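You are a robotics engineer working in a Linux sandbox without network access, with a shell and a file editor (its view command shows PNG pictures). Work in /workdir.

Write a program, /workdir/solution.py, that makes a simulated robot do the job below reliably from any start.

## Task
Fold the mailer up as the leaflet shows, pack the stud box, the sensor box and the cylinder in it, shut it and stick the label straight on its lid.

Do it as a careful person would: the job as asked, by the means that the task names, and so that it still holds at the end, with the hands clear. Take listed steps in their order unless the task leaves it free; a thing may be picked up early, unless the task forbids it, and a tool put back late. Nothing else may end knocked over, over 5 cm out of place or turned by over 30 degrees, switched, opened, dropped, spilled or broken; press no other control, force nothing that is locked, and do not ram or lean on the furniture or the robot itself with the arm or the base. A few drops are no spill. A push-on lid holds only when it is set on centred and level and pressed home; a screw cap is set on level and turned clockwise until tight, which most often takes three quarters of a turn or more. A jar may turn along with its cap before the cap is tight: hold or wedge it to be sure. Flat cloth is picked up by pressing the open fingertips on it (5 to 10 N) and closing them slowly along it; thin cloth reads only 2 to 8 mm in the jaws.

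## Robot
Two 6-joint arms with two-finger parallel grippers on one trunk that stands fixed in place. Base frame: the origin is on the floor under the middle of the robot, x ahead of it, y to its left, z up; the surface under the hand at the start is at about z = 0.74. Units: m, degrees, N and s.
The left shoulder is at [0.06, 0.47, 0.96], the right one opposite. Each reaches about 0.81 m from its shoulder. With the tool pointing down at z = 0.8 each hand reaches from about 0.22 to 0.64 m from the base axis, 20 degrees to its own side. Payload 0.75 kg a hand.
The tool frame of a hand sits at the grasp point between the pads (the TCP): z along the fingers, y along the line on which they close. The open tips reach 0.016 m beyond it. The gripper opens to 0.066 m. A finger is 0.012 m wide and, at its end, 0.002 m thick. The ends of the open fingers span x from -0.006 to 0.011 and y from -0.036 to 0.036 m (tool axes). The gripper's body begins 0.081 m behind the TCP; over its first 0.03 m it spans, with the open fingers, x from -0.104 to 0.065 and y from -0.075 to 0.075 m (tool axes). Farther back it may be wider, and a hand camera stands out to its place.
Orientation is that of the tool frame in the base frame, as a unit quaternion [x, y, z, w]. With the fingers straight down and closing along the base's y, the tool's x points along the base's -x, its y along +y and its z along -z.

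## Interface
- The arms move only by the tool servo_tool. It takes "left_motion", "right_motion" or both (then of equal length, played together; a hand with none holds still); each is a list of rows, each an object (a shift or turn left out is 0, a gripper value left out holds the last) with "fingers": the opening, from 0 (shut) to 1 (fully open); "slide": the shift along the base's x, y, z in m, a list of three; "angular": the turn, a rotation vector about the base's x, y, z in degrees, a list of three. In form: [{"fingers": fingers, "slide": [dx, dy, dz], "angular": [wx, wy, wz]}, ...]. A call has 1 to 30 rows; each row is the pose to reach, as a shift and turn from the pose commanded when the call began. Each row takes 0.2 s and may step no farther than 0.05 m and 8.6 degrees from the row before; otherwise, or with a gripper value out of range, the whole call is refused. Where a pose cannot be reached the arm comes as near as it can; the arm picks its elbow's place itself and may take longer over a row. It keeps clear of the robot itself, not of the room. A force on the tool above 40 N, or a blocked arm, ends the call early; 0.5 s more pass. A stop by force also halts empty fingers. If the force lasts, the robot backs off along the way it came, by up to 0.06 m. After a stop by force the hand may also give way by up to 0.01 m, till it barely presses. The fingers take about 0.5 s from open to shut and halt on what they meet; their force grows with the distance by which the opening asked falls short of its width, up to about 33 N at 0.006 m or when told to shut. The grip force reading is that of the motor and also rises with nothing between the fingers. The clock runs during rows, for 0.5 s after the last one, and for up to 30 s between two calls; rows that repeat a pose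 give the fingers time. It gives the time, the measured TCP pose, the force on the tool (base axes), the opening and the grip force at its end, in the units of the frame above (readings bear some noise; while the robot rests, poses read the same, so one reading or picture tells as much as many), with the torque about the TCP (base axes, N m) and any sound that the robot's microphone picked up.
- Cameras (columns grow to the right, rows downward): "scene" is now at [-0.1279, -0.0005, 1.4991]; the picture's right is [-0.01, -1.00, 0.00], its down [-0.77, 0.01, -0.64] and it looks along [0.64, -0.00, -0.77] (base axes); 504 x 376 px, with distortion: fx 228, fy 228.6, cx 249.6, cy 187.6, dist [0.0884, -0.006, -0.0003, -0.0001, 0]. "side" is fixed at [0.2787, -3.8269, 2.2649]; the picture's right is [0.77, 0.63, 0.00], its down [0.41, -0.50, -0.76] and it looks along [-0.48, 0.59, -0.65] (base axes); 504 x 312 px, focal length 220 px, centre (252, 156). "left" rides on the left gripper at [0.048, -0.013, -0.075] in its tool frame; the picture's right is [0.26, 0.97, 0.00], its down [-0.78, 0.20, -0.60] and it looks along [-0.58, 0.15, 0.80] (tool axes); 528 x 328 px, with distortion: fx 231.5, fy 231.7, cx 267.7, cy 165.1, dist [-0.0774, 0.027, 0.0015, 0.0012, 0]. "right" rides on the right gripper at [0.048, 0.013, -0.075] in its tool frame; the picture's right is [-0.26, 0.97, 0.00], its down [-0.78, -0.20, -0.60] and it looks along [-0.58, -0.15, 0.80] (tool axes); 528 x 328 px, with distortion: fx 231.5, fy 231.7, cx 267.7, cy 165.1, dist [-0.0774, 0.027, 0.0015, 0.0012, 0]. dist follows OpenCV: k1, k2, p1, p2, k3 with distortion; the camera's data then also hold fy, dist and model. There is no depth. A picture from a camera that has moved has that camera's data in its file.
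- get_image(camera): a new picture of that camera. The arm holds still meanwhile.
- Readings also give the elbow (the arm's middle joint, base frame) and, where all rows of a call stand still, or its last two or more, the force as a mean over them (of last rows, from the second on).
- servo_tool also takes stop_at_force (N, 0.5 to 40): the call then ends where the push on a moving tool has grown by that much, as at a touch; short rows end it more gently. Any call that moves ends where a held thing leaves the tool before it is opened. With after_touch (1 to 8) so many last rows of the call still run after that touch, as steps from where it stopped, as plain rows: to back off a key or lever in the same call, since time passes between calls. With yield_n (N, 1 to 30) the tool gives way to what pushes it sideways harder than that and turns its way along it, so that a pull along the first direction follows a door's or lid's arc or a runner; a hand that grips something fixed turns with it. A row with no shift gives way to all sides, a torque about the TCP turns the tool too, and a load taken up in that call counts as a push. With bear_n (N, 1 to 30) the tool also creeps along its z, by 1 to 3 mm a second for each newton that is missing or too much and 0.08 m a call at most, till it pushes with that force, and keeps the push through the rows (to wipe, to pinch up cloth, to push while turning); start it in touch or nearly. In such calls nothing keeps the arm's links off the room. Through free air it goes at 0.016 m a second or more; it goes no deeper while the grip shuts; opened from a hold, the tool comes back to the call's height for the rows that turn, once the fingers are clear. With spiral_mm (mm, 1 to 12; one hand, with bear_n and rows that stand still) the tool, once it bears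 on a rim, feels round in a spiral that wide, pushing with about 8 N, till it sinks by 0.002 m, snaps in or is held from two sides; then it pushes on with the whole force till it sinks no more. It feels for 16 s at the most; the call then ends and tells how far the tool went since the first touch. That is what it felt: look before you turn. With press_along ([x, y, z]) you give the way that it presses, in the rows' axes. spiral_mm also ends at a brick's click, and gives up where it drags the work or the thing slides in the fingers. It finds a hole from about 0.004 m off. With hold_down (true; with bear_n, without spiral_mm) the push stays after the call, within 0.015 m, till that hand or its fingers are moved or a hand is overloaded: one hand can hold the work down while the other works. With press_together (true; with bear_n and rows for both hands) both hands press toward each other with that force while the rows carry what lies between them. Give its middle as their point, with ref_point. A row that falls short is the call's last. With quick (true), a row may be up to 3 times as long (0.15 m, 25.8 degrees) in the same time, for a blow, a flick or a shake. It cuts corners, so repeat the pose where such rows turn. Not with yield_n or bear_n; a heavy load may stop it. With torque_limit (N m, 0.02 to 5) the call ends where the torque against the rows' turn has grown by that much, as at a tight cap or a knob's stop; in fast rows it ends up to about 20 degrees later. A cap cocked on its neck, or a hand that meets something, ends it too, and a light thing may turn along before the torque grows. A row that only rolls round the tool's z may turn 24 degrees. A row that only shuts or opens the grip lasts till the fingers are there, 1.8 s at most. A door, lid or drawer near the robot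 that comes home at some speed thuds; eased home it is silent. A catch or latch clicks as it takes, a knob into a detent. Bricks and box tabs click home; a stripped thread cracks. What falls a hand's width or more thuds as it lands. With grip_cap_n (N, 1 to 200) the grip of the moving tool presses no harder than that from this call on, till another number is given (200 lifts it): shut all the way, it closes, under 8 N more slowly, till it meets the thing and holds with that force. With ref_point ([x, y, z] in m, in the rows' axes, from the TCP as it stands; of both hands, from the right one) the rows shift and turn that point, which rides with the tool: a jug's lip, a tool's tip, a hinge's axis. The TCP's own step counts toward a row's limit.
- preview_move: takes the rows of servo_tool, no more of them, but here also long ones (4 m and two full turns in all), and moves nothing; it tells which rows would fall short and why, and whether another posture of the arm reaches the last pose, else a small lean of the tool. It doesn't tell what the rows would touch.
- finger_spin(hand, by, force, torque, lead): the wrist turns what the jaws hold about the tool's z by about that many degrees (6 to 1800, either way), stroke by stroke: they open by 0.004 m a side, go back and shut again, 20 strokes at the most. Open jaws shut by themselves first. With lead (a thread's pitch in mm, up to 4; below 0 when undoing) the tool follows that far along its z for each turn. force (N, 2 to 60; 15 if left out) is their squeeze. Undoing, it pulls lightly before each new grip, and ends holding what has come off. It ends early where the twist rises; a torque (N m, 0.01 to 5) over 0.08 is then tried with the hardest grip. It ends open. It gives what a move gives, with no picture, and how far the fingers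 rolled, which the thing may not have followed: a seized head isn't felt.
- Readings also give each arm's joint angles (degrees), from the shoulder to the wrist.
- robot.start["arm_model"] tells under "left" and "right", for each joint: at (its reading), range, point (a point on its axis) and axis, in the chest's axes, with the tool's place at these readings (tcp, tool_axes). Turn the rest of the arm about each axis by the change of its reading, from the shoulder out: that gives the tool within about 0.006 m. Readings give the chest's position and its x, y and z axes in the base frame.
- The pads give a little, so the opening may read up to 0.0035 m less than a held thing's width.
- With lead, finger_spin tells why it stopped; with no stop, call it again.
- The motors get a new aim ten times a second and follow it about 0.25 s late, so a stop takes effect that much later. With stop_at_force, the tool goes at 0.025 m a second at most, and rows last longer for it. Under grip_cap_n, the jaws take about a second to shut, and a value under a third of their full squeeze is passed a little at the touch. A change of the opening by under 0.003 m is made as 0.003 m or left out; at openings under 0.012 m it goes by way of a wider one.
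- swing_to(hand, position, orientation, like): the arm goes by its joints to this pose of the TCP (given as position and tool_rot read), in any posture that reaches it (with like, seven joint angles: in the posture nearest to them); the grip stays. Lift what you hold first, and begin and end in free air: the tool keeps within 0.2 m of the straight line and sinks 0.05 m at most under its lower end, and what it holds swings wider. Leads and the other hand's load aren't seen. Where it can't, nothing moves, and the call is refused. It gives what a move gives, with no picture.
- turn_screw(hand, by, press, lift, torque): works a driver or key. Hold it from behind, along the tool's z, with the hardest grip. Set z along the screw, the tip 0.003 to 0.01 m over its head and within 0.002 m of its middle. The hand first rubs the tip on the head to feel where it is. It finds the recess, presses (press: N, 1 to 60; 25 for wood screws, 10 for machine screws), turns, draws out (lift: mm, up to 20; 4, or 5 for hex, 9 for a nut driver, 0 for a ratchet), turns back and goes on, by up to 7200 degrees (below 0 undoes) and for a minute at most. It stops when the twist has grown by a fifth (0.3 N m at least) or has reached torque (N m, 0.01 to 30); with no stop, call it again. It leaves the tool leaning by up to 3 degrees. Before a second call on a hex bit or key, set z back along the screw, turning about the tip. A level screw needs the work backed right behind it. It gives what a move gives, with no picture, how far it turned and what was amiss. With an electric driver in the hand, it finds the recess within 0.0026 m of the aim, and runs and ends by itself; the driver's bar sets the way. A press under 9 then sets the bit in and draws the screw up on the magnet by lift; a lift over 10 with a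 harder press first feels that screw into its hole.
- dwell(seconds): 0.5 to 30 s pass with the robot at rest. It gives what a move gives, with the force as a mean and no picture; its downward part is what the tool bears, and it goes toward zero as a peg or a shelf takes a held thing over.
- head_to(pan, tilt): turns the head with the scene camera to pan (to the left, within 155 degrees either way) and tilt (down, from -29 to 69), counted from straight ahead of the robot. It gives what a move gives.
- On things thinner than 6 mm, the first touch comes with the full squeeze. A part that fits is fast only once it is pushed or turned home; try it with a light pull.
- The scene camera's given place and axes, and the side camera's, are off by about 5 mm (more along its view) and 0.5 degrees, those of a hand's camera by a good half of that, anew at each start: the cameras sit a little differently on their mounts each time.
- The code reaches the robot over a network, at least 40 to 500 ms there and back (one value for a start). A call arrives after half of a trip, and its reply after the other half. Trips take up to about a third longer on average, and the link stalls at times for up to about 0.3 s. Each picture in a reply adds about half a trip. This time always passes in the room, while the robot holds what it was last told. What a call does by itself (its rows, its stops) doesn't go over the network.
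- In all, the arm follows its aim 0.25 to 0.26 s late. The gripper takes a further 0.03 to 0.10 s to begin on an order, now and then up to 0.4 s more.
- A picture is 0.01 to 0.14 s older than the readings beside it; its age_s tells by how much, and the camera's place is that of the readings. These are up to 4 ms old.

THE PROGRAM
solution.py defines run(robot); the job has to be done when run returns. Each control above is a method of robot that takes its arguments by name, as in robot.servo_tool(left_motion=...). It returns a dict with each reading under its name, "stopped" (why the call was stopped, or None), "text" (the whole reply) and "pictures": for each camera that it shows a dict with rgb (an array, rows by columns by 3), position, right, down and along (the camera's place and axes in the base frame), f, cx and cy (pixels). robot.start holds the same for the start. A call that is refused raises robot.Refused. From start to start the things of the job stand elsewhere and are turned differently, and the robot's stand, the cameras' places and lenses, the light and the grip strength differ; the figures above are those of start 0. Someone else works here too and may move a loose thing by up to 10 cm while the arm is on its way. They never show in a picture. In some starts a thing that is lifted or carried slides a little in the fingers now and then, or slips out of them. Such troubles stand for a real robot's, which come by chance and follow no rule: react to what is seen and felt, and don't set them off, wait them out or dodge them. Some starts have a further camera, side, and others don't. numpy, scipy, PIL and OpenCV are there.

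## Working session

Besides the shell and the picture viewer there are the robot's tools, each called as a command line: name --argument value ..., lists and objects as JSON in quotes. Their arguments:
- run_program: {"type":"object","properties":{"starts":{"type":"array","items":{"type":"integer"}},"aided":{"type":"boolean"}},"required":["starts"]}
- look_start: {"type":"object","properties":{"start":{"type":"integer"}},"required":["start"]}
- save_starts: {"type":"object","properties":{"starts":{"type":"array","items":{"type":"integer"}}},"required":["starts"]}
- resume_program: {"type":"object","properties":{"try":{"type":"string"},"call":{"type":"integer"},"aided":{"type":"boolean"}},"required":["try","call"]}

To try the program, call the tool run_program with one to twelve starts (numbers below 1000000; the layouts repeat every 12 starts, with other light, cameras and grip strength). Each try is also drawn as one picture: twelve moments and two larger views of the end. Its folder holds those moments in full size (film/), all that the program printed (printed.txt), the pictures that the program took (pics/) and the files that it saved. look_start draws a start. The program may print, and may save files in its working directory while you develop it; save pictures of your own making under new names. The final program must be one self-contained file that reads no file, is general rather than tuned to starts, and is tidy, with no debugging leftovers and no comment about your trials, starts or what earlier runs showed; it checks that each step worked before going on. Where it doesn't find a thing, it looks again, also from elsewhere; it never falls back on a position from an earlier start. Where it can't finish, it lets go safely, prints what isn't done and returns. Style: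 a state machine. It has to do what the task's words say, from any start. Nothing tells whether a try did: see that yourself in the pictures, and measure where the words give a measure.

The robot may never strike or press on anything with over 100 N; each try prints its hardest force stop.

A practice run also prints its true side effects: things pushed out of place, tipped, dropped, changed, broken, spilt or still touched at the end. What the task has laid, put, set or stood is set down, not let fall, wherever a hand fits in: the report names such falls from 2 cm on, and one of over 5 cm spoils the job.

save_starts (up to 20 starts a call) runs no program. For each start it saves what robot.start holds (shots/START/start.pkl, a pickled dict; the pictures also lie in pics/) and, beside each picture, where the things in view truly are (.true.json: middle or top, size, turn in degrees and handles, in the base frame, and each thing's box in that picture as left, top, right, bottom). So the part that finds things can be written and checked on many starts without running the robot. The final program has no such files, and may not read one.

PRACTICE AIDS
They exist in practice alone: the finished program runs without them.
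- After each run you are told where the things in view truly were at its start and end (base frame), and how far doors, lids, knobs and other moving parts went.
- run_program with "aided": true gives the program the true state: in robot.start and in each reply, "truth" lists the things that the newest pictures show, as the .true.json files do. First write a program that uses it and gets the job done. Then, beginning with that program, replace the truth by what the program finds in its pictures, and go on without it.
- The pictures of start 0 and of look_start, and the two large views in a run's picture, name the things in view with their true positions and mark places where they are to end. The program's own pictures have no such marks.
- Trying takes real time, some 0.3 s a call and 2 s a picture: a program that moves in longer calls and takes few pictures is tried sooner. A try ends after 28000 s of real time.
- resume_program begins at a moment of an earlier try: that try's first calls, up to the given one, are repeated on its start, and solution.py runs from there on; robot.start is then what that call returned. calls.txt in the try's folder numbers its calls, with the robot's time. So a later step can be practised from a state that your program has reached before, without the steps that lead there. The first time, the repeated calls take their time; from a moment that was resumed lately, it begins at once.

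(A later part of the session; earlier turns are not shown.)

```bash
cd /workdir; cat src/10_base.py src/20_arm.py src/25_box.py src/27_bench.py
```

```text
import collections
import contextlib
import copy
import functools
import itertools
import re

import numpy as np
import cv2
from scipy.spatial.transform import Rotation

SIDES = ('left', 'right')
SIGN = {'left': 1, 'right': -1}
MM = 0.001
TABLE = 0.74                                  # height of the bench top
DOWN = np.diag([-1.0, 1.0, -1.0])             # tool axes with the fingers straight down
TIP = np.array([3.3, 0.0, 16.0]) * MM         # middle of the fingertips in the tool frame
FULL_OPENING = 0.066


class Trouble(Exception):
    """A step that cannot be finished."""


def rot(axis, degrees):
    return spin(np.radians(degrees) * np.eye(3)['xyz'.index(axis)])


def spin(vector):
    return cv2.Rodrigues(np.asarray(vector, float))[0]


def unspin(matrix):
    return Rotation.from_matrix(matrix).as_rotvec()


def unit(v):
    v = np.asarray(v, float)
    return v / (np.linalg.norm(v, axis=-1, keepdims=True) + 1e-12)


def wrap(degrees, period=360):
    return (degrees + period / 2) % period - period / 2


def attitude(yaw, lean_x=0.0, lean_y=0.0):
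    """Tool axes: fingers down, turned by yaw, the wrist leaning toward +x and +y (degrees)."""
    return spin(np.radians([-lean_y, lean_x, 0.0])) @ rot('z', yaw) @ DOWN


def pointing(along, camera_side):
    """Tool axes with the fingers along one direction and the hand camera toward another."""
    z = unit(along)
    y = unit(np.cross(z, camera_side))
    return np.array([np.cross(y, z), y, z]).T


def polar(centre, outward, radius, degrees):
    """A point on an upright circle; the angle counts upward from the level direction outward."""
    a = np.radians(degrees)
    return np.asarray(centre, float) + radius * (np.cos(a) * np.r_[outward, 0] + [0, 0, np.sin(a)])


class Place:
    """A frame on the bench top. Its own coordinates are in mm."""

    def __init__(self, x, y, angle, rise=0.0):
        self.x, self.y, self.angle, self.rise = x, y, angle, rise
        self.origin, self.R = np.array([x, y, TABLE + rise]), rot('z', angle)

    def world(self, local):
        return np.asarray(local, float) * MM @ self.R.T + self.origin

    def local(self, world):
        return (np.asarray(world) - self.origin) @ self.R / MM

    def pose(self, point, axes, at=TIP):
        """The TCP pose that puts the tool's point `at` on a local point, with local tool axes."""
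        R = self.R @ axes
        return self.world(point) - R @ at, R

    def shifted(self, dx, dy, turn, dz=0.0):
        return Place(self.x + dx, self.y + dy, self.angle + turn, self.rise + dz)

    def near(self, other, distance, turn):
        return np.hypot(self.x - other.x, self.y - other.y) < distance * MM and abs(self.angle - other.angle) < turn

    def __repr__(self):
        return '(%.4f, %.4f, %.1f)' % (self.x, self.y, self.angle)


# ---------------------------------------------------------------- arms

CAMERA_AT = {'left': np.array([48.0, -13.0, -75.0]) * MM, 'right': np.array([48.0, 13.0, -75.0]) * MM}
CAMERA_AXES = {'left': Rotation.from_matrix([[0.2555, -0.7753, -0.5776], [0.9668, 0.2052, 0.1521],
                                             [0.0, -0.5973, 0.802]]).as_matrix()}
CAMERA_AXES['right'] = np.diag([1, -1, 1]) @ CAMERA_AXES['left'] @ np.diag([-1, 1, 1])
JOINTS = [0, 1, 3, 4, 5, 6]
# Joint behaviour in radians; the terms "per lever" scale with the hand's lever arm about the joint.
STICTION = np.radians([0.18, 0.40, 0.42, 0.17, 0.25, 0.20])
STICTION_PER_LEVER = np.radians([0, 1.4, 0, 0, 0, 0])
SAG_PER_LEVER = np.radians([0, 2.9, 1.1, 1.0, 1.0, 0])
FLEX_PER_LEVER = np.radians([0, 0.2, 1.7, 1.0, 0, 0])
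STIFFNESS = np.array([134.0, 300.0, 400.0, 53.0, 110.0, 15.0])     # N m per radian
REVERSAL = np.radians([0.06, 0.08, 0.10, 0.15, 0.15, 0.2])
NO_CARGO = np.zeros((0, 4))


def hand_spheres(side, opening):
    """Spheres (x, y, z, radius in the tool frame) that cover a hand."""
    fingers = [(x, s * (opening / MM / 2 + y), z, r) for s in (1, -1) for x, y, z, r in
               ((3, 1, 11, 5), (2, 4, 0, 9), (0, 8, -20, 15), (-1, 13, -45, 24), (-4, 13, -66, 24))]
    rail = [(x, y, -90, 20) for x in (-17, 7) for y in (-62, -31, 0, 31, 62)]
    rest = [(44, -13 * SIGN[side], -86, 24), (-52, 0, -118, 32), (-88, 0, -118, 32),
            (0, 0, -125, 42), (0, 0, -165, 42), (0, 0, -205, 45)]
    return np.array(fingers + rail + rest) * MM


class Arm:
    """One arm: its kinematics, its calibration and what it was last told."""

    def __init__(self, start, side):
        model = start['arm_model'][side]
        chest = np.array(start['chest position'])
        self.side = side
        self.zero = np.radians(np.array(model['at'])[JOINTS])
        self.limits = np.radians(np.array(model['range'])[JOINTS])
        self.points = np.array(model['point'])[JOINTS] + chest
        self.axes = unit(np.array(model['axis'])[JOINTS])
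        self.tcp = np.array(model['tcp']) + chest
        self.tool = Rotation.from_matrix(np.array(model['tool_axes']).T).as_matrix()
        self.cal = np.zeros(15)               # joint offsets, camera shift, camera turn, base shift
        self.read(start)
        self.goal = self.q.copy()             # motor angles that are wanted
        self.slack = np.zeros(6)              # -1..1: the side on which each joint's friction is taken up
        self.load = np.zeros(3)               # the force that the fingertips are to bear on the work
        self.cargo = NO_CARGO                 # spheres that cover what the hand holds
        self.sent = self.aim(self.goal)

    def read(self, reply):
        side = self.side
        q = np.radians(np.array(reply[side + '_joint angles'])[JOINTS])
        self.q = self.solve(np.array(reply[side + '_position']),
                            Rotation.from_quat(reply[side + '_tool_rot']).as_matrix(), q, true=False)[0]
        self.width = reply[side + '_grip_width']
        self.force = np.array(reply[side + '_contact_force'])

    def chain(self, q):
        """TCP position, tool axes and Jacobian of the ideal arm."""
        R, t, axes, points = np.eye(3), np.zeros(3), [], []
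        for axis, point, turn in zip(self.axes, self.points, q - self.zero):
            axes.append(R @ axis)
            points.append(R @ point + t)
            step = spin(axis * turn)
            t = t + R @ (point - step @ point)
            R = R @ step
        p, axes = R @ self.tcp + t, np.array(axes)
        return p, R @ self.tool, np.vstack([np.cross(axes, p - np.array(points)).T, axes.T])

    def levers(self, q):
        _, R, J = self.chain(q)
        return -(J[:3] + np.cross(J[3:].T, -0.12 * R[:, 2]).T)[2]

    def pose(self, q=None, cal=None):
        """The true TCP pose at given motor angles (by default, where the arm is)."""
        q = self.q if q is None else q
        cal = self.cal if cal is None else cal
        p, R, _ = self.chain(q + cal[:6] - FLEX_PER_LEVER * self.levers(q))
        return p + cal[12:15], R

    def camera(self, q=None, cal=None):
        cal = self.cal if cal is None else cal
        p, R = self.pose(q, cal)
        return p + R @ (CAMERA_AT[self.side] + cal[6:9]), R @ CAMERA_AXES[self.side] @ spin(cal[9:12])

    def tip(self, at=TIP):
        p, R = self.pose()
        return p + R @ at

    def solve(self, p, R, q, true=True):
        """Motor angles for a pose, and whether the arm can take them."""
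        if true:
            p, q = p - self.cal[12:15], q + self.cal[:6]
        for _ in range(40):
            p0, R0, J = self.chain(q)
            error = np.r_[p - p0, unspin(R @ R0.T)]
            if np.abs(error).max() < 1e-5:
                break
            step = np.linalg.solve(J.T @ J + 1e-6 * np.eye(6), J.T @ error)
            q = q + step * min(1.0, 0.3 / np.abs(step).max())
        if true:
            q = q - self.cal[:6] + FLEX_PER_LEVER * self.levers(q - self.cal[:6])
        inside = np.all(q > self.limits[:, 0] + 0.05) and np.all(q < self.limits[:, 1] - 0.05)
        return q, bool(np.abs(error).max() < 1e-3 and inside and q[2] > np.radians(22))

    def natural(self, p, R):
        """A first guess of the motor angles for a pose: elbow up, forearm rolled as little as it can be."""
        wrist = p - 0.2 * R[:, 2] - self.points[1]
        heading = np.arctan2(wrist[1], wrist[0])
        q = np.array([heading * np.sign(self.axes[0][2]), 0.3, 1.7, 0.0, 0.0, 0.0])
        for _ in range(8):
            at, axes, J = self.chain(q)
            J = J[:3, :3] + np.cross(J[3:, :3].T, -0.2 * axes[:, 2]).T
            q[:3] += np.clip(np.linalg.lstsq(J, wrist + self.points[1] - at + 0.2 * axes[:, 2], rcond=1e-3)[0], -0.4, 0.4)
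        _, axes, J = self.chain(q)
        along, across = J[3:, 3], J[3:, 4]
        forward = along * np.sign(along @ axes[:, 2])
        bend = np.cross(forward, R[:, 2])
        q[3] = np.arctan2(np.cross(across, bend) @ along, across @ bend)
        q[4] = np.arctan2(np.linalg.norm(bend), forward @ R[:, 2])
        _, axes, J = self.chain(q)
        q[5] = np.arctan2(np.cross(axes[:, 0], R[:, 0]) @ J[3:, 5], axes[:, 0] @ R[:, 0])
        return q

    def reach(self, p, R):
        """Motor angles for a pose, in the natural posture; None if it is out of reach."""
        q, fine = self.solve(p, R, self.natural(p, R))
        return q if fine else None

    def spheres(self, postures, opening):
        """For each posture the middles of the spheres that cover hand and forearm; and their radii."""
        R, t, joints = np.eye(3)[None], np.zeros((1, 3)), []
        for axis, point, turn in zip(self.axes, self.points, (np.atleast_2d(postures) + self.cal[:6] - self.zero).T):
            joints.append(R @ point + t)
            step = Rotation.from_rotvec(np.outer(turn, axis)).as_matrix()
            t, R = t + np.einsum('nij,nj->ni', R * np.ones_like(step), point - step @ point), R @ step
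        hand = np.vstack([hand_spheres(self.side, opening), self.cargo])
        forearm = joints[4][:, None] + np.linspace(0.2, 1, 5)[:, None] * (joints[2] - joints[4])[:, None]
        middles = (R @ self.tcp + t)[:, None] + hand[:, :3] @ (R @ self.tool).transpose(0, 2, 1)
        return np.concatenate([middles, forearm], 1), np.r_[hand[:, 3], [0.04] * 5]

    def aim(self, q):
        """The pose to command so that the joints come to q against sag, friction and the load."""
        levers = self.levers(q)
        _, R, J = self.chain(q)
        bend = (J[:3] + np.cross(J[3:].T, R @ TIP).T).T @ self.load / STIFFNESS
        friction = self.slack * (STICTION + STICTION_PER_LEVER * np.abs(levers))
        return self.chain(q - SAG_PER_LEVER * levers + friction + bend)[:2]

    def advance(self, q, load):
        """Takes q as the next goal and gives the pose to command for it."""
        self.slack = np.clip(self.slack + (q - self.goal) / REVERSAL, -1, 1)
        self.goal, self.load = q, load
        return self.aim(q)

    def rebase(self):
        """In free air: takes the measured angles as the ones that the present command leads to."""
        self.goal, self.load = self.q.copy(), np.zeros(3)
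        self.sent = self.aim(self.q)

    def miss(self):
        """How far the fingertips are from their goal, as a vector."""
        p, R = self.pose(self.goal)
        return self.tip() - p - R @ TIP


class Hands:
    """Moves both arms along paths of true TCP poses."""

    def __init__(self, robot):
        self.robot = robot
        self.arms = {side: Arm(robot.start, side) for side in SIDES}
        self.reply = robot.start
        self.clicks = self.stops = 0

    def __getitem__(self, side):
        return self.arms[side]

    def take(self, reply):
        self.reply = reply
        self.clicks += sum(line.count('click') for line in reply['text'].split('\n') if line.startswith('heard'))
        for arm in self.arms.values():
            arm.read(reply)

    def trace(self, paths, speed):
        """Motor angles, one set a row, along straight lines through each hand's poses; and the rows of each leg."""
        plans, counts = {side: [self.arms[side].goal] for side in paths}, []
        last = {side: self.arms[side].pose(self.arms[side].goal) for side in paths}
        for poses in zip(*paths.values()):
            legs = {side: (last[side][0] + last[side][1] @ TIP, p + R @ TIP, unspin(R @ last[side][1].T))
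                    for side, (p, R) in zip(paths, poses)}
            counts.append(1 + int(max(max(np.linalg.norm(b - a) / (0.2 * speed), np.degrees(np.linalg.norm(turn)) / 5.5)
                                      for a, b, turn in legs.values())))
            for side, (a, b, turn) in legs.items():
                for f in np.arange(1, counts[-1] + 1) / counts[-1]:
                    R = spin(turn * f) @ last[side][1]
                    q, fine = self.arms[side].solve(a + (b - a) * f - R @ TIP, R, plans[side][-1])
                    if not fine:
                        raise Trouble('the %s hand cannot reach %s' % (side, np.round(b, 3)))
                    plans[side].append(q)
            last = dict(zip(paths, poses))
        return {side: plan[1:] for side, plan in plans.items()}, counts

    def play(self, plans, fingers=None, loads=None, **options):
        """Moves through motor angles. For each hand, fingers and loads give a value, or values in turn."""
        fingers, loads = fingers or {}, loads or {}
        count = max(map(len, plans.values()))
        aims = [{} for _ in range(count)]
        for side, plan in plans.items():
            arm = self.arms[side]
            marks = np.vstack([arm.load, loads.get(side, arm.load)])
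            widths = np.atleast_1d(fingers.get(side, np.nan))
            for i, aim in enumerate(aims):
                force = np.array([np.interp((i + 1) / count, np.linspace(0, 1, len(marks)), m) for m in marks.T])
                aim[side] = (*arm.advance(plan[-(-(i + 1) * len(plan) // count) - 1], force), widths[min(i, len(widths) - 1)])
        aims.append(aims[-1])
        self.stops = 0
        while aims:
            aims = aims[self.send(aims, **options):]

    def send(self, aims, carrying=False, stride=0.045, **options):
        """Sends as many aims (pose and opening, by hand) as fit into one call. Gives the number that are done."""
        first = last = {side: self.arms[side].sent for side in aims[0]}
        call, source = {side + '_motion': [] for side in first}, []
        for i, aim in enumerate(aims):
            ways = {s: (aim[s][0] - last[s][0], unspin(aim[s][1] @ last[s][1].T)) for s in aim}
            parts = 1 + min(29, int(max(max(np.linalg.norm(shift) / stride, np.linalg.norm(turn) / 0.14)
                                        for shift, turn in ways.values())))
            if len(source) + parts > 30:
                break
            for side, (shift, turn) in ways.items():
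                for f in np.arange(1, parts + 1) / parts:
                    row = {'slide': (last[side][0] + f * shift - first[side][0]).tolist(),
                           'angular': np.degrees(unspin(spin(f * turn) @ last[side][1] @ first[side][1].T)).tolist()}
                    if np.isfinite(aim[side][2]):
                        row['fingers'] = float(np.clip(aim[side][2] / FULL_OPENING, 0, 1))
                    call[side + '_motion'].append(row)
                self.arms[side].sent = aim[side][:2]
            source, last = source + [i] * parts, aim
        self.take(self.robot.servo_tool(**call, **options))
        stopped = self.reply['stopped'] or 'out of reach' * ('approached as far' in self.reply['text'])
        if not stopped:
            return source[-1] + 1
        goals = {side: self.arms[side].goal for side in first}
        for side in first:
            self.arms[side].slack[:] = 0
            self.arms[side].rebase()
        row = re.search(r'row (\d+)', stopped)
        jolted = any(side + ' hand' in stopped for side in SIDES if side not in first)
        self.stops += 1
        if row and self.stops < 5 and (jolted or 'left the tool' in stopped and not carrying):
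            for side in first:
                self.arms[side].goal = goals[side]
            return min(source[min(int(row[1]), len(source)) - 1], len(aims) - 1)
        raise Trouble('a move was cut short (%s)' % stopped)

    def settle(self, sides, within=1.2 * MM, tries=3):
        """In free air: corrects the arms till their fingertips are on their goals."""
        goals = {side: self.arms[side].goal for side in sides}
        for attempt in range(tries + 1):
            off = {side: [goals[side]] for side in sides if np.linalg.norm(self.arms[side].miss()) > within}
            for side in sides:
                self.arms[side].rebase()
            if not off or attempt == tries:
                break
            self.play(off)

    def allows(self, side, postures):
        """Whether the robot would let an arm go through these postures."""
        arm = self.arms[side]
        aims = [arm.aim(q) for q in [*np.linspace(arm.goal, postures[0], 7)[1:-1], *postures]]
        rows = [{'slide': (p - arm.sent[0]).tolist(), 'angular': np.degrees(unspin(R @ arm.sent[1].T)).tolist()} for p, R in aims]
        return 'fall short' not in self.robot.preview_move(**{side + '_motion': rows})['text']

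    def dwell(self, seconds):
        self.take(self.robot.dwell(seconds=seconds))


# ---------------------------------------------------------------- the mailer

def mirrored(half):
    return list(half) + [(x, -y) for x, y in half[::-1]]


def panel_table():
    """For each panel: its parent, a point on its crease, the crease's axis, and its outline on the flat blank."""
    panels = {'floor': (None, (0, 0), (0, 0), mirrored([(-56.5, 98.2), (56.5, 98.2)])),
              'front': ('floor', (-56.5, 0), (0, 1), mirrored([(-56.5, 95), (-119.5, 95)])),
              'back': ('floor', (56.5, 0), (0, -1), mirrored([(56.5, 95), (119.5, 95)])),
              'lid': ('back', (119.5, 0), (0, -1), mirrored([(119.5, 87), (229.5, 87)])),
              'flap': ('lid', (229.5, 0), (0, -1), mirrored([(229.5, 83), (270, 83), (283, 77), (288.7, 64)]))}
    ear = [(60, 95), (60, 147.5), (103, 147.5), (117, 122), (117, 95)]
    for side, s in SIGN.items():
        for name, parent, outline in (
                ('outer', 'floor', [(-58, 98.2), (-58, 161.3), (58, 161.3), (58, 98.2)]),
                ('top', side + ' outer', [(-55, 161.3), (-55, 168.1), (55, 168.1), (55, 161.3)]),
                ('inner', side + ' top', [(-54.5, 168.1), (-52.5, 230), (52.5, 230), (54.5, 168.1)]),
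                ('front ear', 'front', [(-x, y) for x, y in ear]),
                ('back ear', 'back', ear),
                ('wing', 'lid', [(121, 87), (127, 103.5), (136.5, 117.5), (150, 130.5), (169, 141), (204.5, 141),
                                 (223.5, 87)])):
            panels[side + ' ' + name] = (parent, (0, s * outline[0][1]), (s, 0), [(x, s * y) for x, y in outline])
    return panels


PANELS = panel_table()
CARD = 3.0                                    # thickness of the card in mm; the creases lie in its middle


def panel_frames(folds):
    """For each panel the turn and shift that take its points on the flat blank to where they are folded to."""
    frames = {'floor': (np.eye(3), np.zeros(3))}
    for name, (parent, point, axis, _) in PANELS.items():
        if parent:
            R, t = frames[parent]
            turn, point = spin(np.radians(folds.get(name, 0.0)) * np.r_[axis, 0]), np.r_[point, CARD / 2]
            frames[name] = (R @ turn, R @ (point - turn @ point) + t)
    return frames


def on_panel(name, folds, x, y, lift=0.0):
    """Where a point of the flat blank is once folded; lift counts from the middle of the card to its upper face."""
    R, t = panel_frames(folds)[name]
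    return R @ [x, y, CARD / 2 + lift] + t


# ---------------------------------------------------------------- what stands on the bench, and ways round it

ITEMS = {'stud box': (85, 50, 18), 'sensor box': (95, 40, 16), 'cylinder': (80, 32, 16)}     # sizes in mm
LABEL = (76, 100)                             # along and across the feeder
FEEDER_HEIGHT = 75
FEEDER = ((-14.3, 103.7), (-60, 60), (-FEEDER_HEIGHT, 0))     # its extent from the middle of the label that it offers
SURROUNDINGS = {'deck': ((-300, 160), (-900, 900), (0, 185)), 'bench': ((-300, 1200), (-900, 900), (-300, 0)),
                'left base': ((0, 180), (380, 560), (0, 170)), 'right base': ((0, 180), (-560, -380), (0, 170)),
                'wall': ((0, 1200), (635, 900), (0, 900)), 'leaflet': ((675, 1200), (-500, 150), (0, 280)),
                'clutter': ((370, 1200), (-900, -505), (0, 60))}


class Thing:
    def __init__(self, place=None):
        self.place = place


def block(place, extent, R=np.eye(3), t=np.zeros(3)):
    """The middle, axes and half sizes of a block, from its extent in a frame on a thing."""
    low, high = np.array(extent, float).T
    return place.world(R @ (low + high) / 2 + t), place.R @ R, (high - low) / 2 * MM


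class Bench:
    """Where the things are believed to be."""

    def __init__(self):
        self.mailer, self.label = Thing(), Thing()
        self.items = {name: Thing() for name in ITEMS}
        self.feeder = None
        self.folds = {name: 0.0 for name in PANELS}
        self.locked = set()                   # folds that cannot change any more

    def blocks(self, without=()):
        blocks = {name: block(Place(0, 0, 0), extent) for name, extent in SURROUNDINGS.items()}
        if self.feeder:
            blocks['feeder'] = block(self.feeder, FEEDER)
        if self.label.place:
            blocks['label'] = block(self.label.place, ((-38, 38), (-50, 50), (-1, 1)))
        for name, (length, width, height) in ITEMS.items():
            if self.items[name].place:
                blocks[name] = block(self.items[name].place, ((-length / 2, length / 2), (-width / 2, width / 2), (0, height)))
        if self.mailer.place:
            for name, frame in panel_frames(self.folds).items():
                outline = np.array(PANELS[name][3])
                blocks[name] = block(self.mailer.place, [*zip(outline.min(0), outline.max(0)), (0, CARD)], *frame)
        return {name: b for name, b in blocks.items() if name not in without}


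def gaps(middles, radii, blocks):
    """The gaps between spheres and blocks, with the blocks along the last axis."""
    centres, axes, halves = map(np.array, zip(*blocks.values()))
    beyond = np.abs(np.einsum('...bi,bij->...bj', middles[..., None, :] - centres, axes)) - halves
    return np.linalg.norm(np.maximum(beyond, 0), axis=-1) + np.minimum(beyond.max(-1), 0) - radii[:, None]


class Router:
    """Finds ways for one arm through free air."""

    def __init__(self, hands, side, blocks, opening):
        self.arm, self.blocks, self.opening = hands[side], blocks, opening
        other = hands['left' if side == 'right' else 'right']
        self.other = other.spheres(other.q, other.width)

    def room(self, postures):
        """For each posture the least gap to each block, and last to the other arm."""
        middles, radii = self.arm.spheres(postures, self.opening)
        apart = np.linalg.norm(middles[:, :, None] - self.other[0][0], axis=-1) - radii[:, None] - self.other[1]
        return np.c_[gaps(middles, radii, self.blocks).min(1), apart.min((1, 2)) - 5 * MM]

    @staticmethod
    def leg(a, b):
        n = int(max(np.abs(b - a) / np.radians([3.5, 3.5, 5, 7, 7, 8]))) + 1
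        return a + (b - a) * (np.arange(1, n + 1) / n)[:, None]

    def detours(self, q):
        """Postures near q with the hand drawn back, raised or moved to its own side."""
        p, R = self.arm.pose(q)
        found = [q]
        for back, up, out in itertools.product((0, 0.06), (0, 0.06, 0.14), (0, 0.07, 0.15)):
            if back or up or out:
                via, fine = self.arm.solve(p - back * R[:, 2] + [0, out * SIGN[self.arm.side], up], R, q)
                found += [via] * fine
        return found

    def route(self, start, goal, margin=20 * MM):
        """Rows of motor angles from one posture to another; near the ends, what room they have will do."""
        ends = self.room([start, goal])
        anchors = self.arm.spheres([start, goal], self.opening)[0]

        def free(a, b):
            rows = np.vstack([self.leg(a, (a + b) / 2), self.leg((a + b) / 2, b)])
            away = np.linalg.norm(self.arm.spheres(rows, self.opening)[0][:, None] - anchors, axis=-1).max(-1)
            need = np.minimum((ends + 0.12 * away[..., None]).min(1) - 3 * MM, margin)
            return bool(np.all(self.room(rows) >= need))

        if free(start, goal):
            return list(self.leg(start, goal))
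        firsts = [q for q in self.detours(start) if free(start, q)]
        lasts = [q for q in self.detours(goal) if free(q, goal)]
        rest = self.arm.reach(*rest_pose(self.arm.side))
        ways = [(start, a, b, goal) for a in firsts for b in lasts] + [(start, a, rest, b, goal) for a in firsts for b in lasts]
        for way in sorted(ways, key=lambda w: np.abs(np.diff(w, axis=0) * [2, 2, 2, 1, 1, 0.5]).max(1).sum()):
            if all(free(a, b) for a, b in zip(way[1:-2], way[2:-1])):
                return [q for a, b in zip(way, way[1:]) if a is not b for q in self.leg(a, b)]
        raise Trouble('the %s hand finds no free way' % self.arm.side)


def rest_pose(side):
    R = attitude(-20 * SIGN[side])
    return np.array([0.27, 0.43 * SIGN[side], 0.98]) - R @ TIP, R
```

```bash
cd /workdir; cat src/30_view.py src/33_shape.py src/37_cal.py src/50_hand.py
```

```text
# ---------------------------------------------------------------- pictures

BENCH_COLOUR = np.array([0.92, 1.0, 1.12])    # red, green and blue of the bench top in a balanced picture
DECK_EDGE = (0.140, 0.90)                     # x and z of the edge that hides the near bench from the scene camera
FINGER_HULL = np.array([(-2, 0, 16), (8.5, 0, 16), (-17, 1, -40), (-20, 5, -62), (10, 0, -62), (10, 32, -62), (12, 33, -42),
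                        (26, 3, -44), (26, 25, -44), (26, 27, -56)])
TINTS = {'card': (0.14, 0.40), 'plain': (0.0, 0.13), 'orange': (0.1, 1.0)}


class View:
    """A picture, and where the arms were when it was taken."""

    def __init__(self, picture, arms, name, balance=1.0):
        self.name, self.arm = name, arms.get(name)
        self.lens = (picture['f'], picture.get('fy', picture['f']), picture['cx'], picture['cy'])
        self.dist = np.array(picture.get('dist', np.zeros(5)), float)
        if self.arm:
            self.q, self.camera = self.arm.q.copy(), self.arm.camera()
        else:
            axes = np.array([picture['right'], picture['down'], picture['along']]).T
            self.given = self.camera = np.array(picture['position']), Rotation.from_matrix(axes).as_matrix()
        self.rgb = cv2.GaussianBlur(np.asarray(picture['rgb'], np.float32), (0, 0), 0.6) * np.float32(balance)
        self.gray = self.rgb.mean(2)
        self.tint = (self.rgb[..., 0] - self.rgb[..., 2]) / (3 * self.gray + 12)
        self.clear = self.unhidden(arms)

    def unhidden(self, arms):
        """Marks the pixels whose rays pass clear of both arms and of the robot's deck."""
        (c, R), (fx, fy, cx, cy), size = self.camera, self.lens, self.gray.shape[::-1]
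        uv = np.stack(np.meshgrid(np.arange(1.5, size[0], 4), np.arange(1.5, size[1], 4)), -1)
        flat = cv2.undistortPoints(uv.reshape(-1, 1, 2), np.array([[fx, 0, cx], [0, fy, cy], [0, 0, 1]]), self.dist)[:, 0]
        rays = unit(np.c_[flat, np.ones(len(flat))]) @ R.T
        clear = (c[0] + rays[:, 0] * (DECK_EDGE[1] - c[2]) / rays[:, 2] > DECK_EDGE[0]) | bool(self.arm)
        for arm in arms.values():
            if arm is not self.arm:
                (middles,), radii = arm.spheres(arm.q, arm.width)
                along = rays @ (middles - c).T
                clear &= ((along < 0) | (((middles - c) ** 2).sum(1) - along ** 2 > (radii + 4 * MM) ** 2)).all(1)
        mask = cv2.resize(clear.reshape(uv.shape[:2]).astype(np.uint8), size, interpolation=cv2.INTER_NEAREST)
        if self.arm:
            p, axes = self.arm.pose(self.q)
            for sign in (1, -1):
                finger = p + (FINGER_HULL * MM + [0, self.arm.width / 2, 0]) * [1, sign, 1] @ axes.T
                cv2.fillConvexPoly(mask, cv2.convexHull(np.round(self.project(finger)).astype(np.int32)), 0)
        return cv2.erode(mask, np.ones((5, 5))).astype(np.float32)

    def bench_balance(self):
        """The colour gains that give the bench top its known colour."""
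        x, y = np.meshgrid(np.arange(0.2, 0.62, 0.01), np.arange(-0.45, 0.6, 0.01))
        uv = self.project(np.stack([x, y, np.full_like(x, TABLE)], -1))
        rgb = self.sample(self.rgb, uv)[self.sample(self.clear, uv) > 0.9] + 1
        warmth = rgb[:, 0] / rgb[:, 2]
        bench = np.median(rgb[warmth < np.percentile(warmth, 10) * 1.25], axis=0)
        return BENCH_COLOUR * bench[1] / bench

    def without(self, blocks):
        """The same view, with whatever these blocks cover counted as hidden."""
        view = copy.copy(self)
        view.clear = self.clear.copy()
        for middle, axes, half in blocks:
            corners = middle + (np.array(list(itertools.product((-1, 1), repeat=3))) * (half + 3 * MM)) @ axes.T
            if np.all(unit(corners - self.camera[0]) @ self.camera[1][:, 2] > 0.3):
                cv2.fillConvexPoly(view.clear, cv2.convexHull(np.round(self.project(corners)).astype(np.int32)), 0)
        return view

    def colour(self, name):
        """From +1 where a pixel has a kind of colour to -1 where it has another; 0 where it is hidden or too dark."""
        if name == 'white':
            shade = np.log(self.gray + 8)
            return np.clip((shade - cv2.blur(shade, (25, 25)) - 0.1) / 0.15, -1, 1) * self.clear
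        low, high = TINTS[name]
        redness = self.rgb @ np.float32([1, -2, 1]) / (3 * self.gray + 12) - 0.06 if name == 'orange' else 1
        inside = np.clip(np.minimum(np.minimum(self.tint - low, high - self.tint), redness) / 0.03, -1, 1)
        return inside * np.clip((self.gray - (30 if name == 'plain' else 16) * (self.tint > -0.02)) / 12, 0, 1) * self.clear

    def project(self, points, camera=None):
        c, R = camera or self.camera
        X = (np.asarray(points) - c) @ R
        z = np.maximum(X[..., 2], 1e-3)
        x, y = X[..., 0] / z, X[..., 1] / z
        k1, k2, p1, p2, _ = self.dist
        r2 = np.minimum(x * x + y * y, 4.0)
        g = 1 + k1 * r2 + k2 * r2 * r2
        fx, fy, cx, cy = self.lens
        return np.stack([fx * (x * g + 2 * p1 * x * y + p2 * (r2 + 2 * x * x)) + cx,
                         fy * (y * g + p1 * (r2 + 2 * y * y) + 2 * p2 * x * y) + cy], -1)

    def sample(self, image, uv):
        """The values of an image at rows of pixels; 0 outside it."""
        uv = np.clip(uv, -9, 9999).astype(np.float32).reshape(-1, uv.shape[-2], 2)
        return cv2.remap(image, uv, None, cv2.INTER_LINEAR)

    def normals(self, points, tangents, outward, camera=None):
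        """Pixels of edge points and the edge's normals there, pointing outward."""
        uv = self.project(points, camera)
        t = unit(self.project(points + tangents * MM, camera) - uv)
        n = np.stack([t[:, 1], -t[:, 0]], -1)
        return uv, n * np.sign(((self.project(points + outward * MM, camera) - uv) * n).sum(1))[:, None]


def nudged(camera, change):
    """A camera's pose after a shift and a turn."""
    return camera[0] + change[:3], spin(change[3:]) @ camera[1]


def robust_step(J, r, scale, prior):
    """The step x that best makes J x = r, with outliers beyond scale, and its information matrix."""
    x = np.zeros(J.shape[1])
    for _ in range(6):
        w = 1 / (1 + ((r - J @ x) / scale) ** 2)
        A = J.T @ (J * w[:, None])
        x = np.linalg.solve(A + prior, J.T @ (w * r))
    return x, A


# ---------------------------------------------------------------- shapes in pictures

class Shape:
    """Flat convex plates of one colour. They are posed by frames: a turn and a shift for each plate."""

    def __init__(self, colour, outlines, thickness, step, keep=lambda x, y: True):
        self.colour, self.half = colour, thickness / 2 * MM
        self.bounds = np.zeros((len(outlines), max(map(len, outlines)), 3))
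        rows = []
        for plate, outline in enumerate(outlines):
            corners = np.array(outline, float)
            for k, (a, b) in enumerate(zip(corners, np.roll(corners, -1, 0))):
                along = unit(b - a)
                out = np.array([along[1], -along[0]])
                out *= np.sign(out @ (a - corners.mean(0)))
                self.bounds[plate, k] = (*out, -out @ a * MM)
                n = round(np.linalg.norm(b - a) / step)
                rows += [(plate, *p * MM, 0, *along, 0, *out, 0) for p in np.linspace(a, b, 2 * n + 1)[1::2] if keep(*p)]
        rows = np.array(rows)
        self.plates, self.points, self.tangents, self.outward = rows[:, 0].astype(int), rows[:, 1:4], rows[:, 4:7], rows[:, 7:]

    def rim(self, frames, view, camera):
        """The edges that a view shows: their plates, points on those, ways along and across, and which lie on the outline."""
        (R, t), c = frames, camera[0]
        turns = R[self.plates]
        points, along, outward = (np.einsum('nij,nj->ni', turns, v) for v in (self.points, self.tangents, self.outward))
        rays = points + t[self.plates] - c
        across = unit(np.cross(along, rays))
        across *= np.where((across * outward).sum(1) < 0, -1, 1)[:, None]
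        face = self.half * np.sign((across * turns[:, :, 2]).sum(1))[:, None]
        reach = np.linalg.norm(rays, axis=1)
        probes = (rays + face * turns[:, :, 2] + across * (2 * reach / view.lens[0])[:, None]) @ R
        eyes = np.einsum('pij,pi->pj', R, c - t)[:, None]
        s = -eyes[..., 2] / (probes[..., 2] + 1e-12)
        hits = (eyes + s[..., None] * probes)[..., :2] @ self.bounds[:, :, :2].transpose(0, 2, 1) + self.bounds[:, None, :, 2]
        behind = np.where((hits <= 0).all(2) & (s > 0), (s - 1) * reach, np.inf)
        gap, backing = behind.min(0), behind.argmin(0)
        height, slant = (np.abs((R[backing, :, 2] * v).sum(1)) for v in (rays + c - t[backing], turns[:, :, 2]))
        seen = np.isinf(gap) | (gap > -5 * MM - 4 * reach / view.lens[0]) & ((slant < 0.9) | (height > 8 * MM))
        seen &= (rays @ camera[1][:, 2] > 0.03) & (np.abs((along * rays).sum(1)) < 0.95 * reach)
        return self.plates[seen], (self.points + face * [0, 0, 1])[seen], along[seen], across[seen], np.isinf(gap[seen])

    @staticmethod
    def placed(frames, plates, points):
        return np.einsum('nij,nj->ni', frames[0][plates], points) + frames[1][plates]

    def match(self, frames, view, colour, camera=None):
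        """How well a view bears out the edges: the colour has to end at the outline, and the shade to change at the rest."""
        camera = camera or view.camera
        plates, points, along, across, outline = self.rim(frames, view, camera)
        if not len(plates):
            return 0.0
        points = self.placed(frames, plates, points)
        uv, n = view.normals(points, along, across, camera)
        pixel = np.linalg.norm(points - camera[0], axis=1) / view.lens[0]
        line = uv[:, None] + (np.maximum(3 * MM / pixel, 1.2)[:, None] * [-2.5, -1, 1, 2.5])[..., None] * n[:, None]
        kind, shade = view.sample(colour, line), np.log(view.sample(view.gray, line) + 8)
        known = view.sample(view.clear, line).min(1)
        edge = np.where(outline, kind @ [0.25, 0.25, -0.25, -0.25] - 0.25,
                        np.minimum(np.abs(shade[:, 1] - shade[:, 2]) / 0.2, 1) * 0.5 * (kind.min(1) > 0) - 0.2)
        return float(known @ (edge + 0.5 * np.minimum(kind[:, 0], 0)))

    def edges(self, frames, view, camera, colour, radius):
        """Seeks the edges within a radius (m). Gives plates, points, pixels, normals, offsets and weights of those found."""
        plates, points, along, across, outline = self.rim(frames, view, camera)
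        if not len(plates):
            return plates, points, np.zeros((0, 2)), np.zeros((0, 2)), np.zeros(0), np.zeros(0)
        world = self.placed(frames, plates, points)
        uv, n = view.normals(world, along, across, camera)
        pixel = np.linalg.norm(world - camera[0], axis=1) / view.lens[0]
        limit = np.clip(radius / pixel, 1.5, 20)
        s = np.arange(-np.ceil(limit.max()) - 2, np.ceil(limit.max()) + 2.1, 0.5)
        line = uv[:, None] + s[None, :, None] * n[:, None]
        kind, clear, rgb = (view.sample(image, line) for image in (colour, view.clear, view.rgb))
        slope = np.linalg.norm(rgb[:, 5:-3] - rgb[:, 3:-5], axis=2)
        fits = np.where(outline[:, None], kind[:, 8:] < 0.1, (kind[:, 8:] > 0) & (slope > 0.08 * rgb[:, 4:-4].mean(2)))
        fits &= (kind[:, :-8] > 0.1) & (clear[:, 8:] > 0.9) & (np.abs(s[4:-4]) <= limit[:, None])
        score = slope * fits * np.exp(-0.5 * (s[4:-4] / limit[:, None]) ** 2)
        peak = np.clip(score.argmax(1), 1, score.shape[1] - 2)
        a, b, c = (slope[np.arange(len(peak)), peak + k] for k in (-1, 0, 1))
        offset = s[4:-4][peak] + 0.25 * np.clip((c - a) / np.maximum(2 * b - a - c, 1e-3), -2, 2)
        weight = np.where(outline, 1, 0.5) / np.hypot(0.4, 1.0 * MM / pixel)
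        found = score.max(1) > 1.5
        return [v[found] for v in (plates, points, uv, n, offset, weight)]

    def fit(self, pose, mean, spread, views, radii, start=None, play=None):
        """The values, near mean, for which the frames pose(values) best fit the edges in the views.

        Each camera may shift and turn by its play. Also gives the cameras' changes and the information matrix."""
        count, colours = len(mean), [view.colour(self.colour) for view in views]
        spread = np.r_[spread, np.ravel([play or CAMERA_PLAY[view.name] for view in views])]
        mean = np.r_[mean, np.zeros(6 * len(views))]
        x = mean.copy()
        x[:count] = x[:count] if start is None else start
        for radius in radii:
            frames, J, r = pose(x[:count]), [], []
            others = [pose(x[:count] + 1e-3 * step) for step in np.diag(spread[:count])]
            for k, (view, colour) in enumerate(zip(views, colours)):
                own = slice(count + 6 * k, count + 6 * k + 6)
                camera = nudged(view.camera, x[own])
                plates, points, uv, n, offset, weight = self.edges(frames, view, camera, colour, radius * MM)
                moves = [view.project(self.placed(f, plates, points), camera) for f in others]
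                moves += [view.project(self.placed(frames, plates, points), nudged(view.camera, x[own] + 1e-3 * step))
                          for step in np.diag(spread[own])]
                rows = np.zeros((len(uv), len(x)))
                rows[:, np.r_[:count, own]] = (((np.array(moves) - uv) * n).sum(2) * weight * 1e3).T
                J.append(rows / SAMPLE_NOISE)
                r.append(offset * weight / SAMPLE_NOISE)
            J, r, z = np.vstack(J), np.concatenate(r), (x - mean) / spread
            z, information = robust_step(J, r + J @ z, max(1.0, radius / 4) / SAMPLE_NOISE, np.eye(len(x)))
            x = mean + z * spread
        return x[:count], x[count:].reshape(-1, 6), information / np.outer(spread, spread)

    def seek(self, pose, place, views, reach, step, turns):
        """Tries the frames pose(place) at all shifts within reach (mm along x and y) and at several turns.

        Gives the share of the outline that fits at the best place, and that place."""
        xs, ys = (np.arange(-(r // step), r // step + 1) * step * MM for r in reach)
        shifts = np.stack(np.meshgrid(xs, ys, [0.0]), -1).reshape(-1, 1, 3)
        scores, shown = np.zeros((2, len(turns), len(shifts)))
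        for view in views:
            size = 2 * int(4 * MM * view.lens[0] / np.linalg.norm(place.origin - view.camera[0])) + 1
            colour = cv2.morphologyEx(view.colour(self.colour), cv2.MORPH_CLOSE, np.ones((size, size)))
            for i, turn in enumerate(turns):
                frames = pose(place.shifted(0, 0, turn))
                plates, points, _, across, outline = self.rim(frames, view, view.camera)
                pick = np.flatnonzero(outline)[::1 + outline.sum() // 60]
                points, across = self.placed(frames, plates[pick], points[pick]), across[pick] * 1.3 * step * MM
                if len(pick):
                    inner, outer = (view.project(shifts + points + d * across) for d in (-1, 1))
                    clear, inner, outer = view.sample(view.clear, outer), view.sample(colour, inner), view.sample(colour, outer)
                    scores[i] += (np.minimum(inner, -outer) * clear).mean(1)
                    shown[i] += clear.mean(1)
        scores /= shown + 0.2
        i, k = np.unravel_index(scores.argmax(), scores.shape)
        return scores[i, k], place.shifted(*shifts[k, 0, :2], turns[i])

    def refine(self, pose, place, views, radii, rise=0.0):
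        """The place, near a given one, at which the frames pose(place) fit the views best."""
        change = self.fit(lambda x: pose(place.shifted(*x)), np.zeros(4), [0.01, 0.01, 5, rise + 1e-5], views, radii)[0]
        return place.shifted(*change)


def rectangle(length, width):
    return mirrored([(-length / 2, width / 2), (length / 2, width / 2)])


class Cuboid(Shape):
    """A block that stands on the bench; with no height, a sheet."""

    def __init__(self, colour, length, width, height):
        faces = [(np.eye(3), [0, 0, height], length, width)]
        for s in (1, -1) if height else ():
            faces += [(rot('y', 90), [s * length / 2, 0, height / 2], height, width),
                      (rot('x', 90), [0, s * width / 2, height / 2], length, height)]
        super().__init__(colour, [rectangle(*face[2:]) for face in faces], 0, 6)
        self.turns, self.middles = (np.array([face[k] for face in faces]) for k in (0, 1))

    def at(self, place):
        return place.R @ self.turns, place.world(self.middles)


def mailer_frames(place, folds):
    R, t = map(np.array, zip(*panel_frames(folds).values()))
    return place.R @ R, place.world(t + R[:, :, 2] * CARD / 2)


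SAMPLE_NOISE = 2.5                            # edge points err together, so each counts for less
CAMERA_PLAY = {name: [shift * MM] * 3 + [np.radians(turn)] * 3
               for name, shift, turn in (('scene', 1.5, 0.1), ('left', 1.5, 0.4), ('right', 1.5, 0.4))}
MAILER = Shape('card', [panel[3] for panel in PANELS.values()], CARD, 8,
               lambda x, y: not (abs(y) > 229 and 15 < abs(x) < 45 or x < -119 and abs(y) < 13))
ITEM_SHAPES = {name: Cuboid('orange' if name == 'sensor box' else 'plain', *size) for name, size in ITEMS.items()}
LABEL_SHAPE = Cuboid('white', *LABEL, 0)


# ---------------------------------------------------------------- calibration

ARM_SPREAD = np.r_[np.radians([1.0, 1.0, 1.0, 3.0, 3.0, 3.0]), [0.03] * 3, [0.05] * 3, [0.001] * 3]
SCENE_SPREAD = np.r_[[0.005] * 3, np.radians([0.5] * 3)]


def finger_edges():
    """Points and tangents along the outline of the open fingers as their camera sees them."""
    corners = np.array([[-9.87, 35, -9], [-1.83, 33, 15.9], [8.41, 33.1, 15.9], [13.76, 43, -9]]) * MM
    spans = (np.linspace(0, 0.92, 8), np.linspace(0.2, 0.8, 6), np.linspace(0.08, 1, 8))
    points = np.vstack([a + f[:, None] * (b - a) for a, b, f in zip(corners, corners[1:], spans)])
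    tangents = np.vstack([np.tile(unit(b - a), (len(f), 1)) for a, b, f in zip(corners, corners[1:], spans)])
    return np.vstack([points, points * [1, -1, 1]]), np.vstack([tangents, tangents * [1, -1, 1]])


def fit_mount(views):
    """How a hand camera sits on its mount, from the outline of its open fingers. Also the information matrix."""
    view, side = views[0], views[0].name
    gray = np.mean([v.gray for v in views], 0)
    points, tangents = finger_edges()
    middles = np.repeat(points.reshape(2, -1, 3).mean(1), len(points) // 2, 0)
    x, prior = np.zeros(6), np.diag([1 / 0.003 ** 2] * 3 + [1 / 0.005 ** 2] * 3)

    def camera(x):
        return CAMERA_AT[side] + x[:3], CAMERA_AXES[side] @ spin(x[3:])

    for radius in (16, 10, 5, 2, 2):
        uv, n = view.normals(points, tangents, unit(points - middles), camera(x))
        s = np.arange(-radius - 1, radius + 1.01, 0.25)
        profile = view.sample(gray, uv[:, None] + s[None, :, None] * n[:, None])
        slope = (profile[:, 8:] - profile[:, :-8]) * (radius < 3 or profile[:, :-8] < np.median(profile[:, 0]) + 15)
        ok = slope.max(1) > 8
        J = np.array([((view.project(points, camera(x + e)) - uv) * n).sum(1) / 1e-5 for e in np.eye(6) * 1e-5]).T[ok]
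        x, A = robust_step(J, s[4:-4][slope.argmax(1)][ok] + J @ x, max(0.5, radius / 3), prior)
    return x, A + prior


def fit_camera(view, frames, rough):
    """Where a camera was, from the mailer at a known place; with the weights of that pose and how well it fits."""
    view, colour = copy.copy(view), view.colour('card')
    if rough and view.arm:
        (c, R), wrist, best = view.camera, view.arm.pose(view.q)[0], np.zeros(3)

        def swung(turn):
            return wrist + spin(turn) @ (c - wrist), spin(turn) @ R

        for step, n in ((2.0, 3), (0.8, 1)):
            grid = best + np.radians(step) * (np.indices((2 * n + 1,) * 3).reshape(3, -1).T - n)
            best = max(grid, key=lambda turn: MAILER.match(frames, view, colour, swung(turn)))
        view.camera = swung(best)
    _, (change,), information = MAILER.fit(lambda _: frames, [], [], [view], (14, 10, 6, 4, 3, 2) if rough else (6, 4, 2, 2),
                                           play=[0.02] * 3 + [0.08] * 3)
    camera = nudged(view.camera, change)
    spread = np.linalg.inv(information + np.eye(6)) + np.diag([0.0007 ** 2] * 3 + [0.002 ** 2] * 3) * (1 if view.arm else 0.1)
    return camera, np.linalg.inv(np.linalg.cholesky(spread)), MAILER.match(frames, view, colour, camera)


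def fit_errors(arms, scene_error, sightings, place, mounts):
    """Fits the errors of both arms and of the scene camera, and the mailer's place, to the sightings.

    A sighting is a view, its camera's pose in the mailer's frame, and the weights of that pose."""
    def unpack(x):
        return {'left': x[:15], 'right': x[15:30]}, x[30:36], place.shifted(*x[36:])

    def errors(x):
        cals, scene, at = unpack(x)
        out = [x / spread] + [np.linalg.cholesky(A).T @ (cals[side][6:12] - m) for side, (m, A) in mounts.items()]
        for view, (c, R), weights in sightings:
            c0, R0 = view.arm.camera(view.q, cals[view.name]) if view.arm else nudged(view.given, scene)
            out.append(weights @ np.r_[at.world(c) - c0, unspin(at.R @ R @ R0.T)])
        return np.concatenate(out)

    spread = np.r_[ARM_SPREAD, ARM_SPREAD, SCENE_SPREAD, 0.05, 0.05, 5]
    x = np.r_[arms['left'].cal, arms['right'].cal, scene_error, 0, 0, 0]
    for scale in (30, 6, 3, 3):
        r = errors(x)
        J = np.array([(r - errors(x + 1e-4 * step)) / 1e-4 for step in np.diag(spread)]).T
        x = x + spread * robust_step(J, r, scale, 1e-3 * np.eye(len(x)))[0]
    return unpack(x)


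# ---------------------------------------------------------------- hands at a thing

NO_LOAD = np.zeros(3)
OUTWARD = np.array([0.0, 1.0])
MIRROR = {side: np.diag([1.0, SIGN[side], 1.0]) for side in SIDES}


def pad(axes, toward, opening):
    """The tip of the pad, in the tool frame, of the finger that lies toward a direction."""
    return TIP + [0, np.sign(axes[:, 1] @ np.r_[toward, 0][:3]) * opening * MM / 2, 0]


class Hand:
    """One hand, or both alike, moved in the frame of a thing: in mm, mirrored so that Y points to the hand's side."""

    def __init__(self, hands, bench, thing, *sides):
        self.hands, self.bench, self.thing, self.sides = hands, bench, thing, sides
        self.side, self.arm = sides[0], hands[sides[0]]

    def at(self, thing):
        return Hand(self.hands, self.bench, thing, *self.sides)

    def pose(self, point, axes, at=TIP, side=None):
        m = MIRROR[side or self.side]
        return self.thing.place.pose(m @ point, m @ axes @ m, m @ at)

    def where(self, at=TIP):
        m = MIRROR[self.side]
        return m @ self.thing.place.local(self.arm.tip(m @ at))

    def axes(self):
        m = MIRROR[self.side]
        return m @ self.thing.place.R.T @ self.arm.pose(self.arm.goal)[1] @ m

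    def opening(self):
        return min(self.hands[side].width for side in self.sides) / MM

    def play(self, plans, openings=None, load=None, **options):
        fingers = None if openings is None else dict.fromkeys(plans, np.asarray(openings) * MM)
        loads = None if load is None else {s: np.asarray(load, float) @ MIRROR[s] @ self.thing.place.R.T for s in plans}
        self.hands.play(plans, fingers, loads, **options)

    def stay(self, rows, **options):
        self.play({side: [self.hands[side].goal] * rows for side in self.sides}, **options)

    def trace(self, steps, at, speed):
        return self.hands.trace({s: [self.pose(step[0], step[1], at, s) for step in steps] for s in self.sides}, speed * MM)

    def go(self, *steps, at=TIP, opening=None, speed=120, **options):
        """Moves the tool's point `at` through (point, tool axes) steps, bearing a load or loads in turn."""
        self.play(self.trace(steps, at, speed)[0], opening, **options)

    def sweep(self, *steps, speed=60, **options):
        """Moves through (point, tool axes, opening) steps, with the fingers keeping pace."""
        plans, counts = self.trace(steps, TIP, speed)
        openings = np.interp(np.arange(1, sum(counts) + 1), np.cumsum([0] + counts), [self.opening()] + [s[2] for s in steps])
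        self.play(plans, openings, **options)

    def shift(self, *shifts, opening=None, speed=120, **options):
        """Moves through shifts from where the hand is meant to be, without turning."""
        paths = {}
        for side in self.sides:
            p, R = self.hands[side].pose(self.hands[side].goal)
            paths[side] = [(p + self.thing.place.R @ MIRROR[side] @ shift * MM, R) for shift in shifts]
        self.play(self.hands.trace(paths, speed * MM)[0], opening, **options)

    def back_off(self, distance, **options):
        self.shift(-distance * self.axes()[:, 2], **options)

    def travel(self, point, axes, opening=None, at=TIP, **options):
        """Goes through free air, round whatever is in the way."""
        for side in self.sides:
            self.travel_to(side, self.pose(point, axes, at, side), opening, **options)

    def travel_to(self, side, pose, opening=None, **options):
        arm = self.hands[side]
        goal = arm.reach(*pose)
        if goal is None:
            raise Trouble('the %s hand cannot reach %s' % (side, np.round(pose[0], 3)))
        router = Router(self.hands, side, self.bench.blocks(), max(arm.width, (opening or 0) * MM))
        self.play({side: router.route(arm.goal, goal)}, opening, **options)

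    def grip(self, opening, cap=200, rows=0):
        """Sets the opening: at once, or little by little over so many rows."""
        self.stay(max(rows, 3), openings=np.linspace(self.opening(), opening, rows + 1)[1:] if rows else opening, grip_cap_n=cap)

    def settle(self):
        self.hands.settle(self.sides)

    def press(self, load):
        """From a pose that just touches: bears on the work with a force, without sliding."""
        self.stay(3, load=load)

    def relax(self):
        """Takes the load off where the hand is."""
        self.play({side: [self.hands[side].q.copy()] for side in self.sides}, load=NO_LOAD)

    def pin(self, x, y, axes, opening, load=(0, 0, -10)):
        """Pins the card to the bench with the fingertips."""
        self.go(([x, y, 30], axes), ([x, y, 12], axes), opening=opening)
        self.settle()
        self.go(([x, y, CARD + 1], axes), speed=30)
        self.press(load)

    def let_go(self, *shifts):
        self.relax()
        self.shift([0, 0, 8], *shifts)

    def lift_edge(self, edge, outward, axes, opening, steps, loads):
        """Slides a fingertip along the bench against an edge of the card, and carries that edge through the steps.

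        The pull of the bench is eased off slowly, so that the finger is hard against the edge before it rises."""
        edge, out, at = np.r_[edge, 0], np.r_[outward, 0], pad(axes, outward, opening)
        self.travel(edge + 6 * out + [0, 0, 50], axes, opening, at)
        self.go((edge + 6 * out + [0, 0, 9], axes), at=at)
        self.settle()
        self.go((edge + 6 * out, axes), at=at, speed=20, load=[NO_LOAD, [0, 0, -3]])
        self.go((edge - out, axes), at=at, speed=12, load=[*loads[0][:2], -3])
        self.go(steps[0], at=at, load=loads[0], stride=1.2 * MM)
        found = out * np.clip((self.where(at) - steps[0][0]) @ out, -4, 4)
        self.go(*[(point + found, axes) for point, axes in steps[1:]], at=at, speed=50, load=loads[1:])
```

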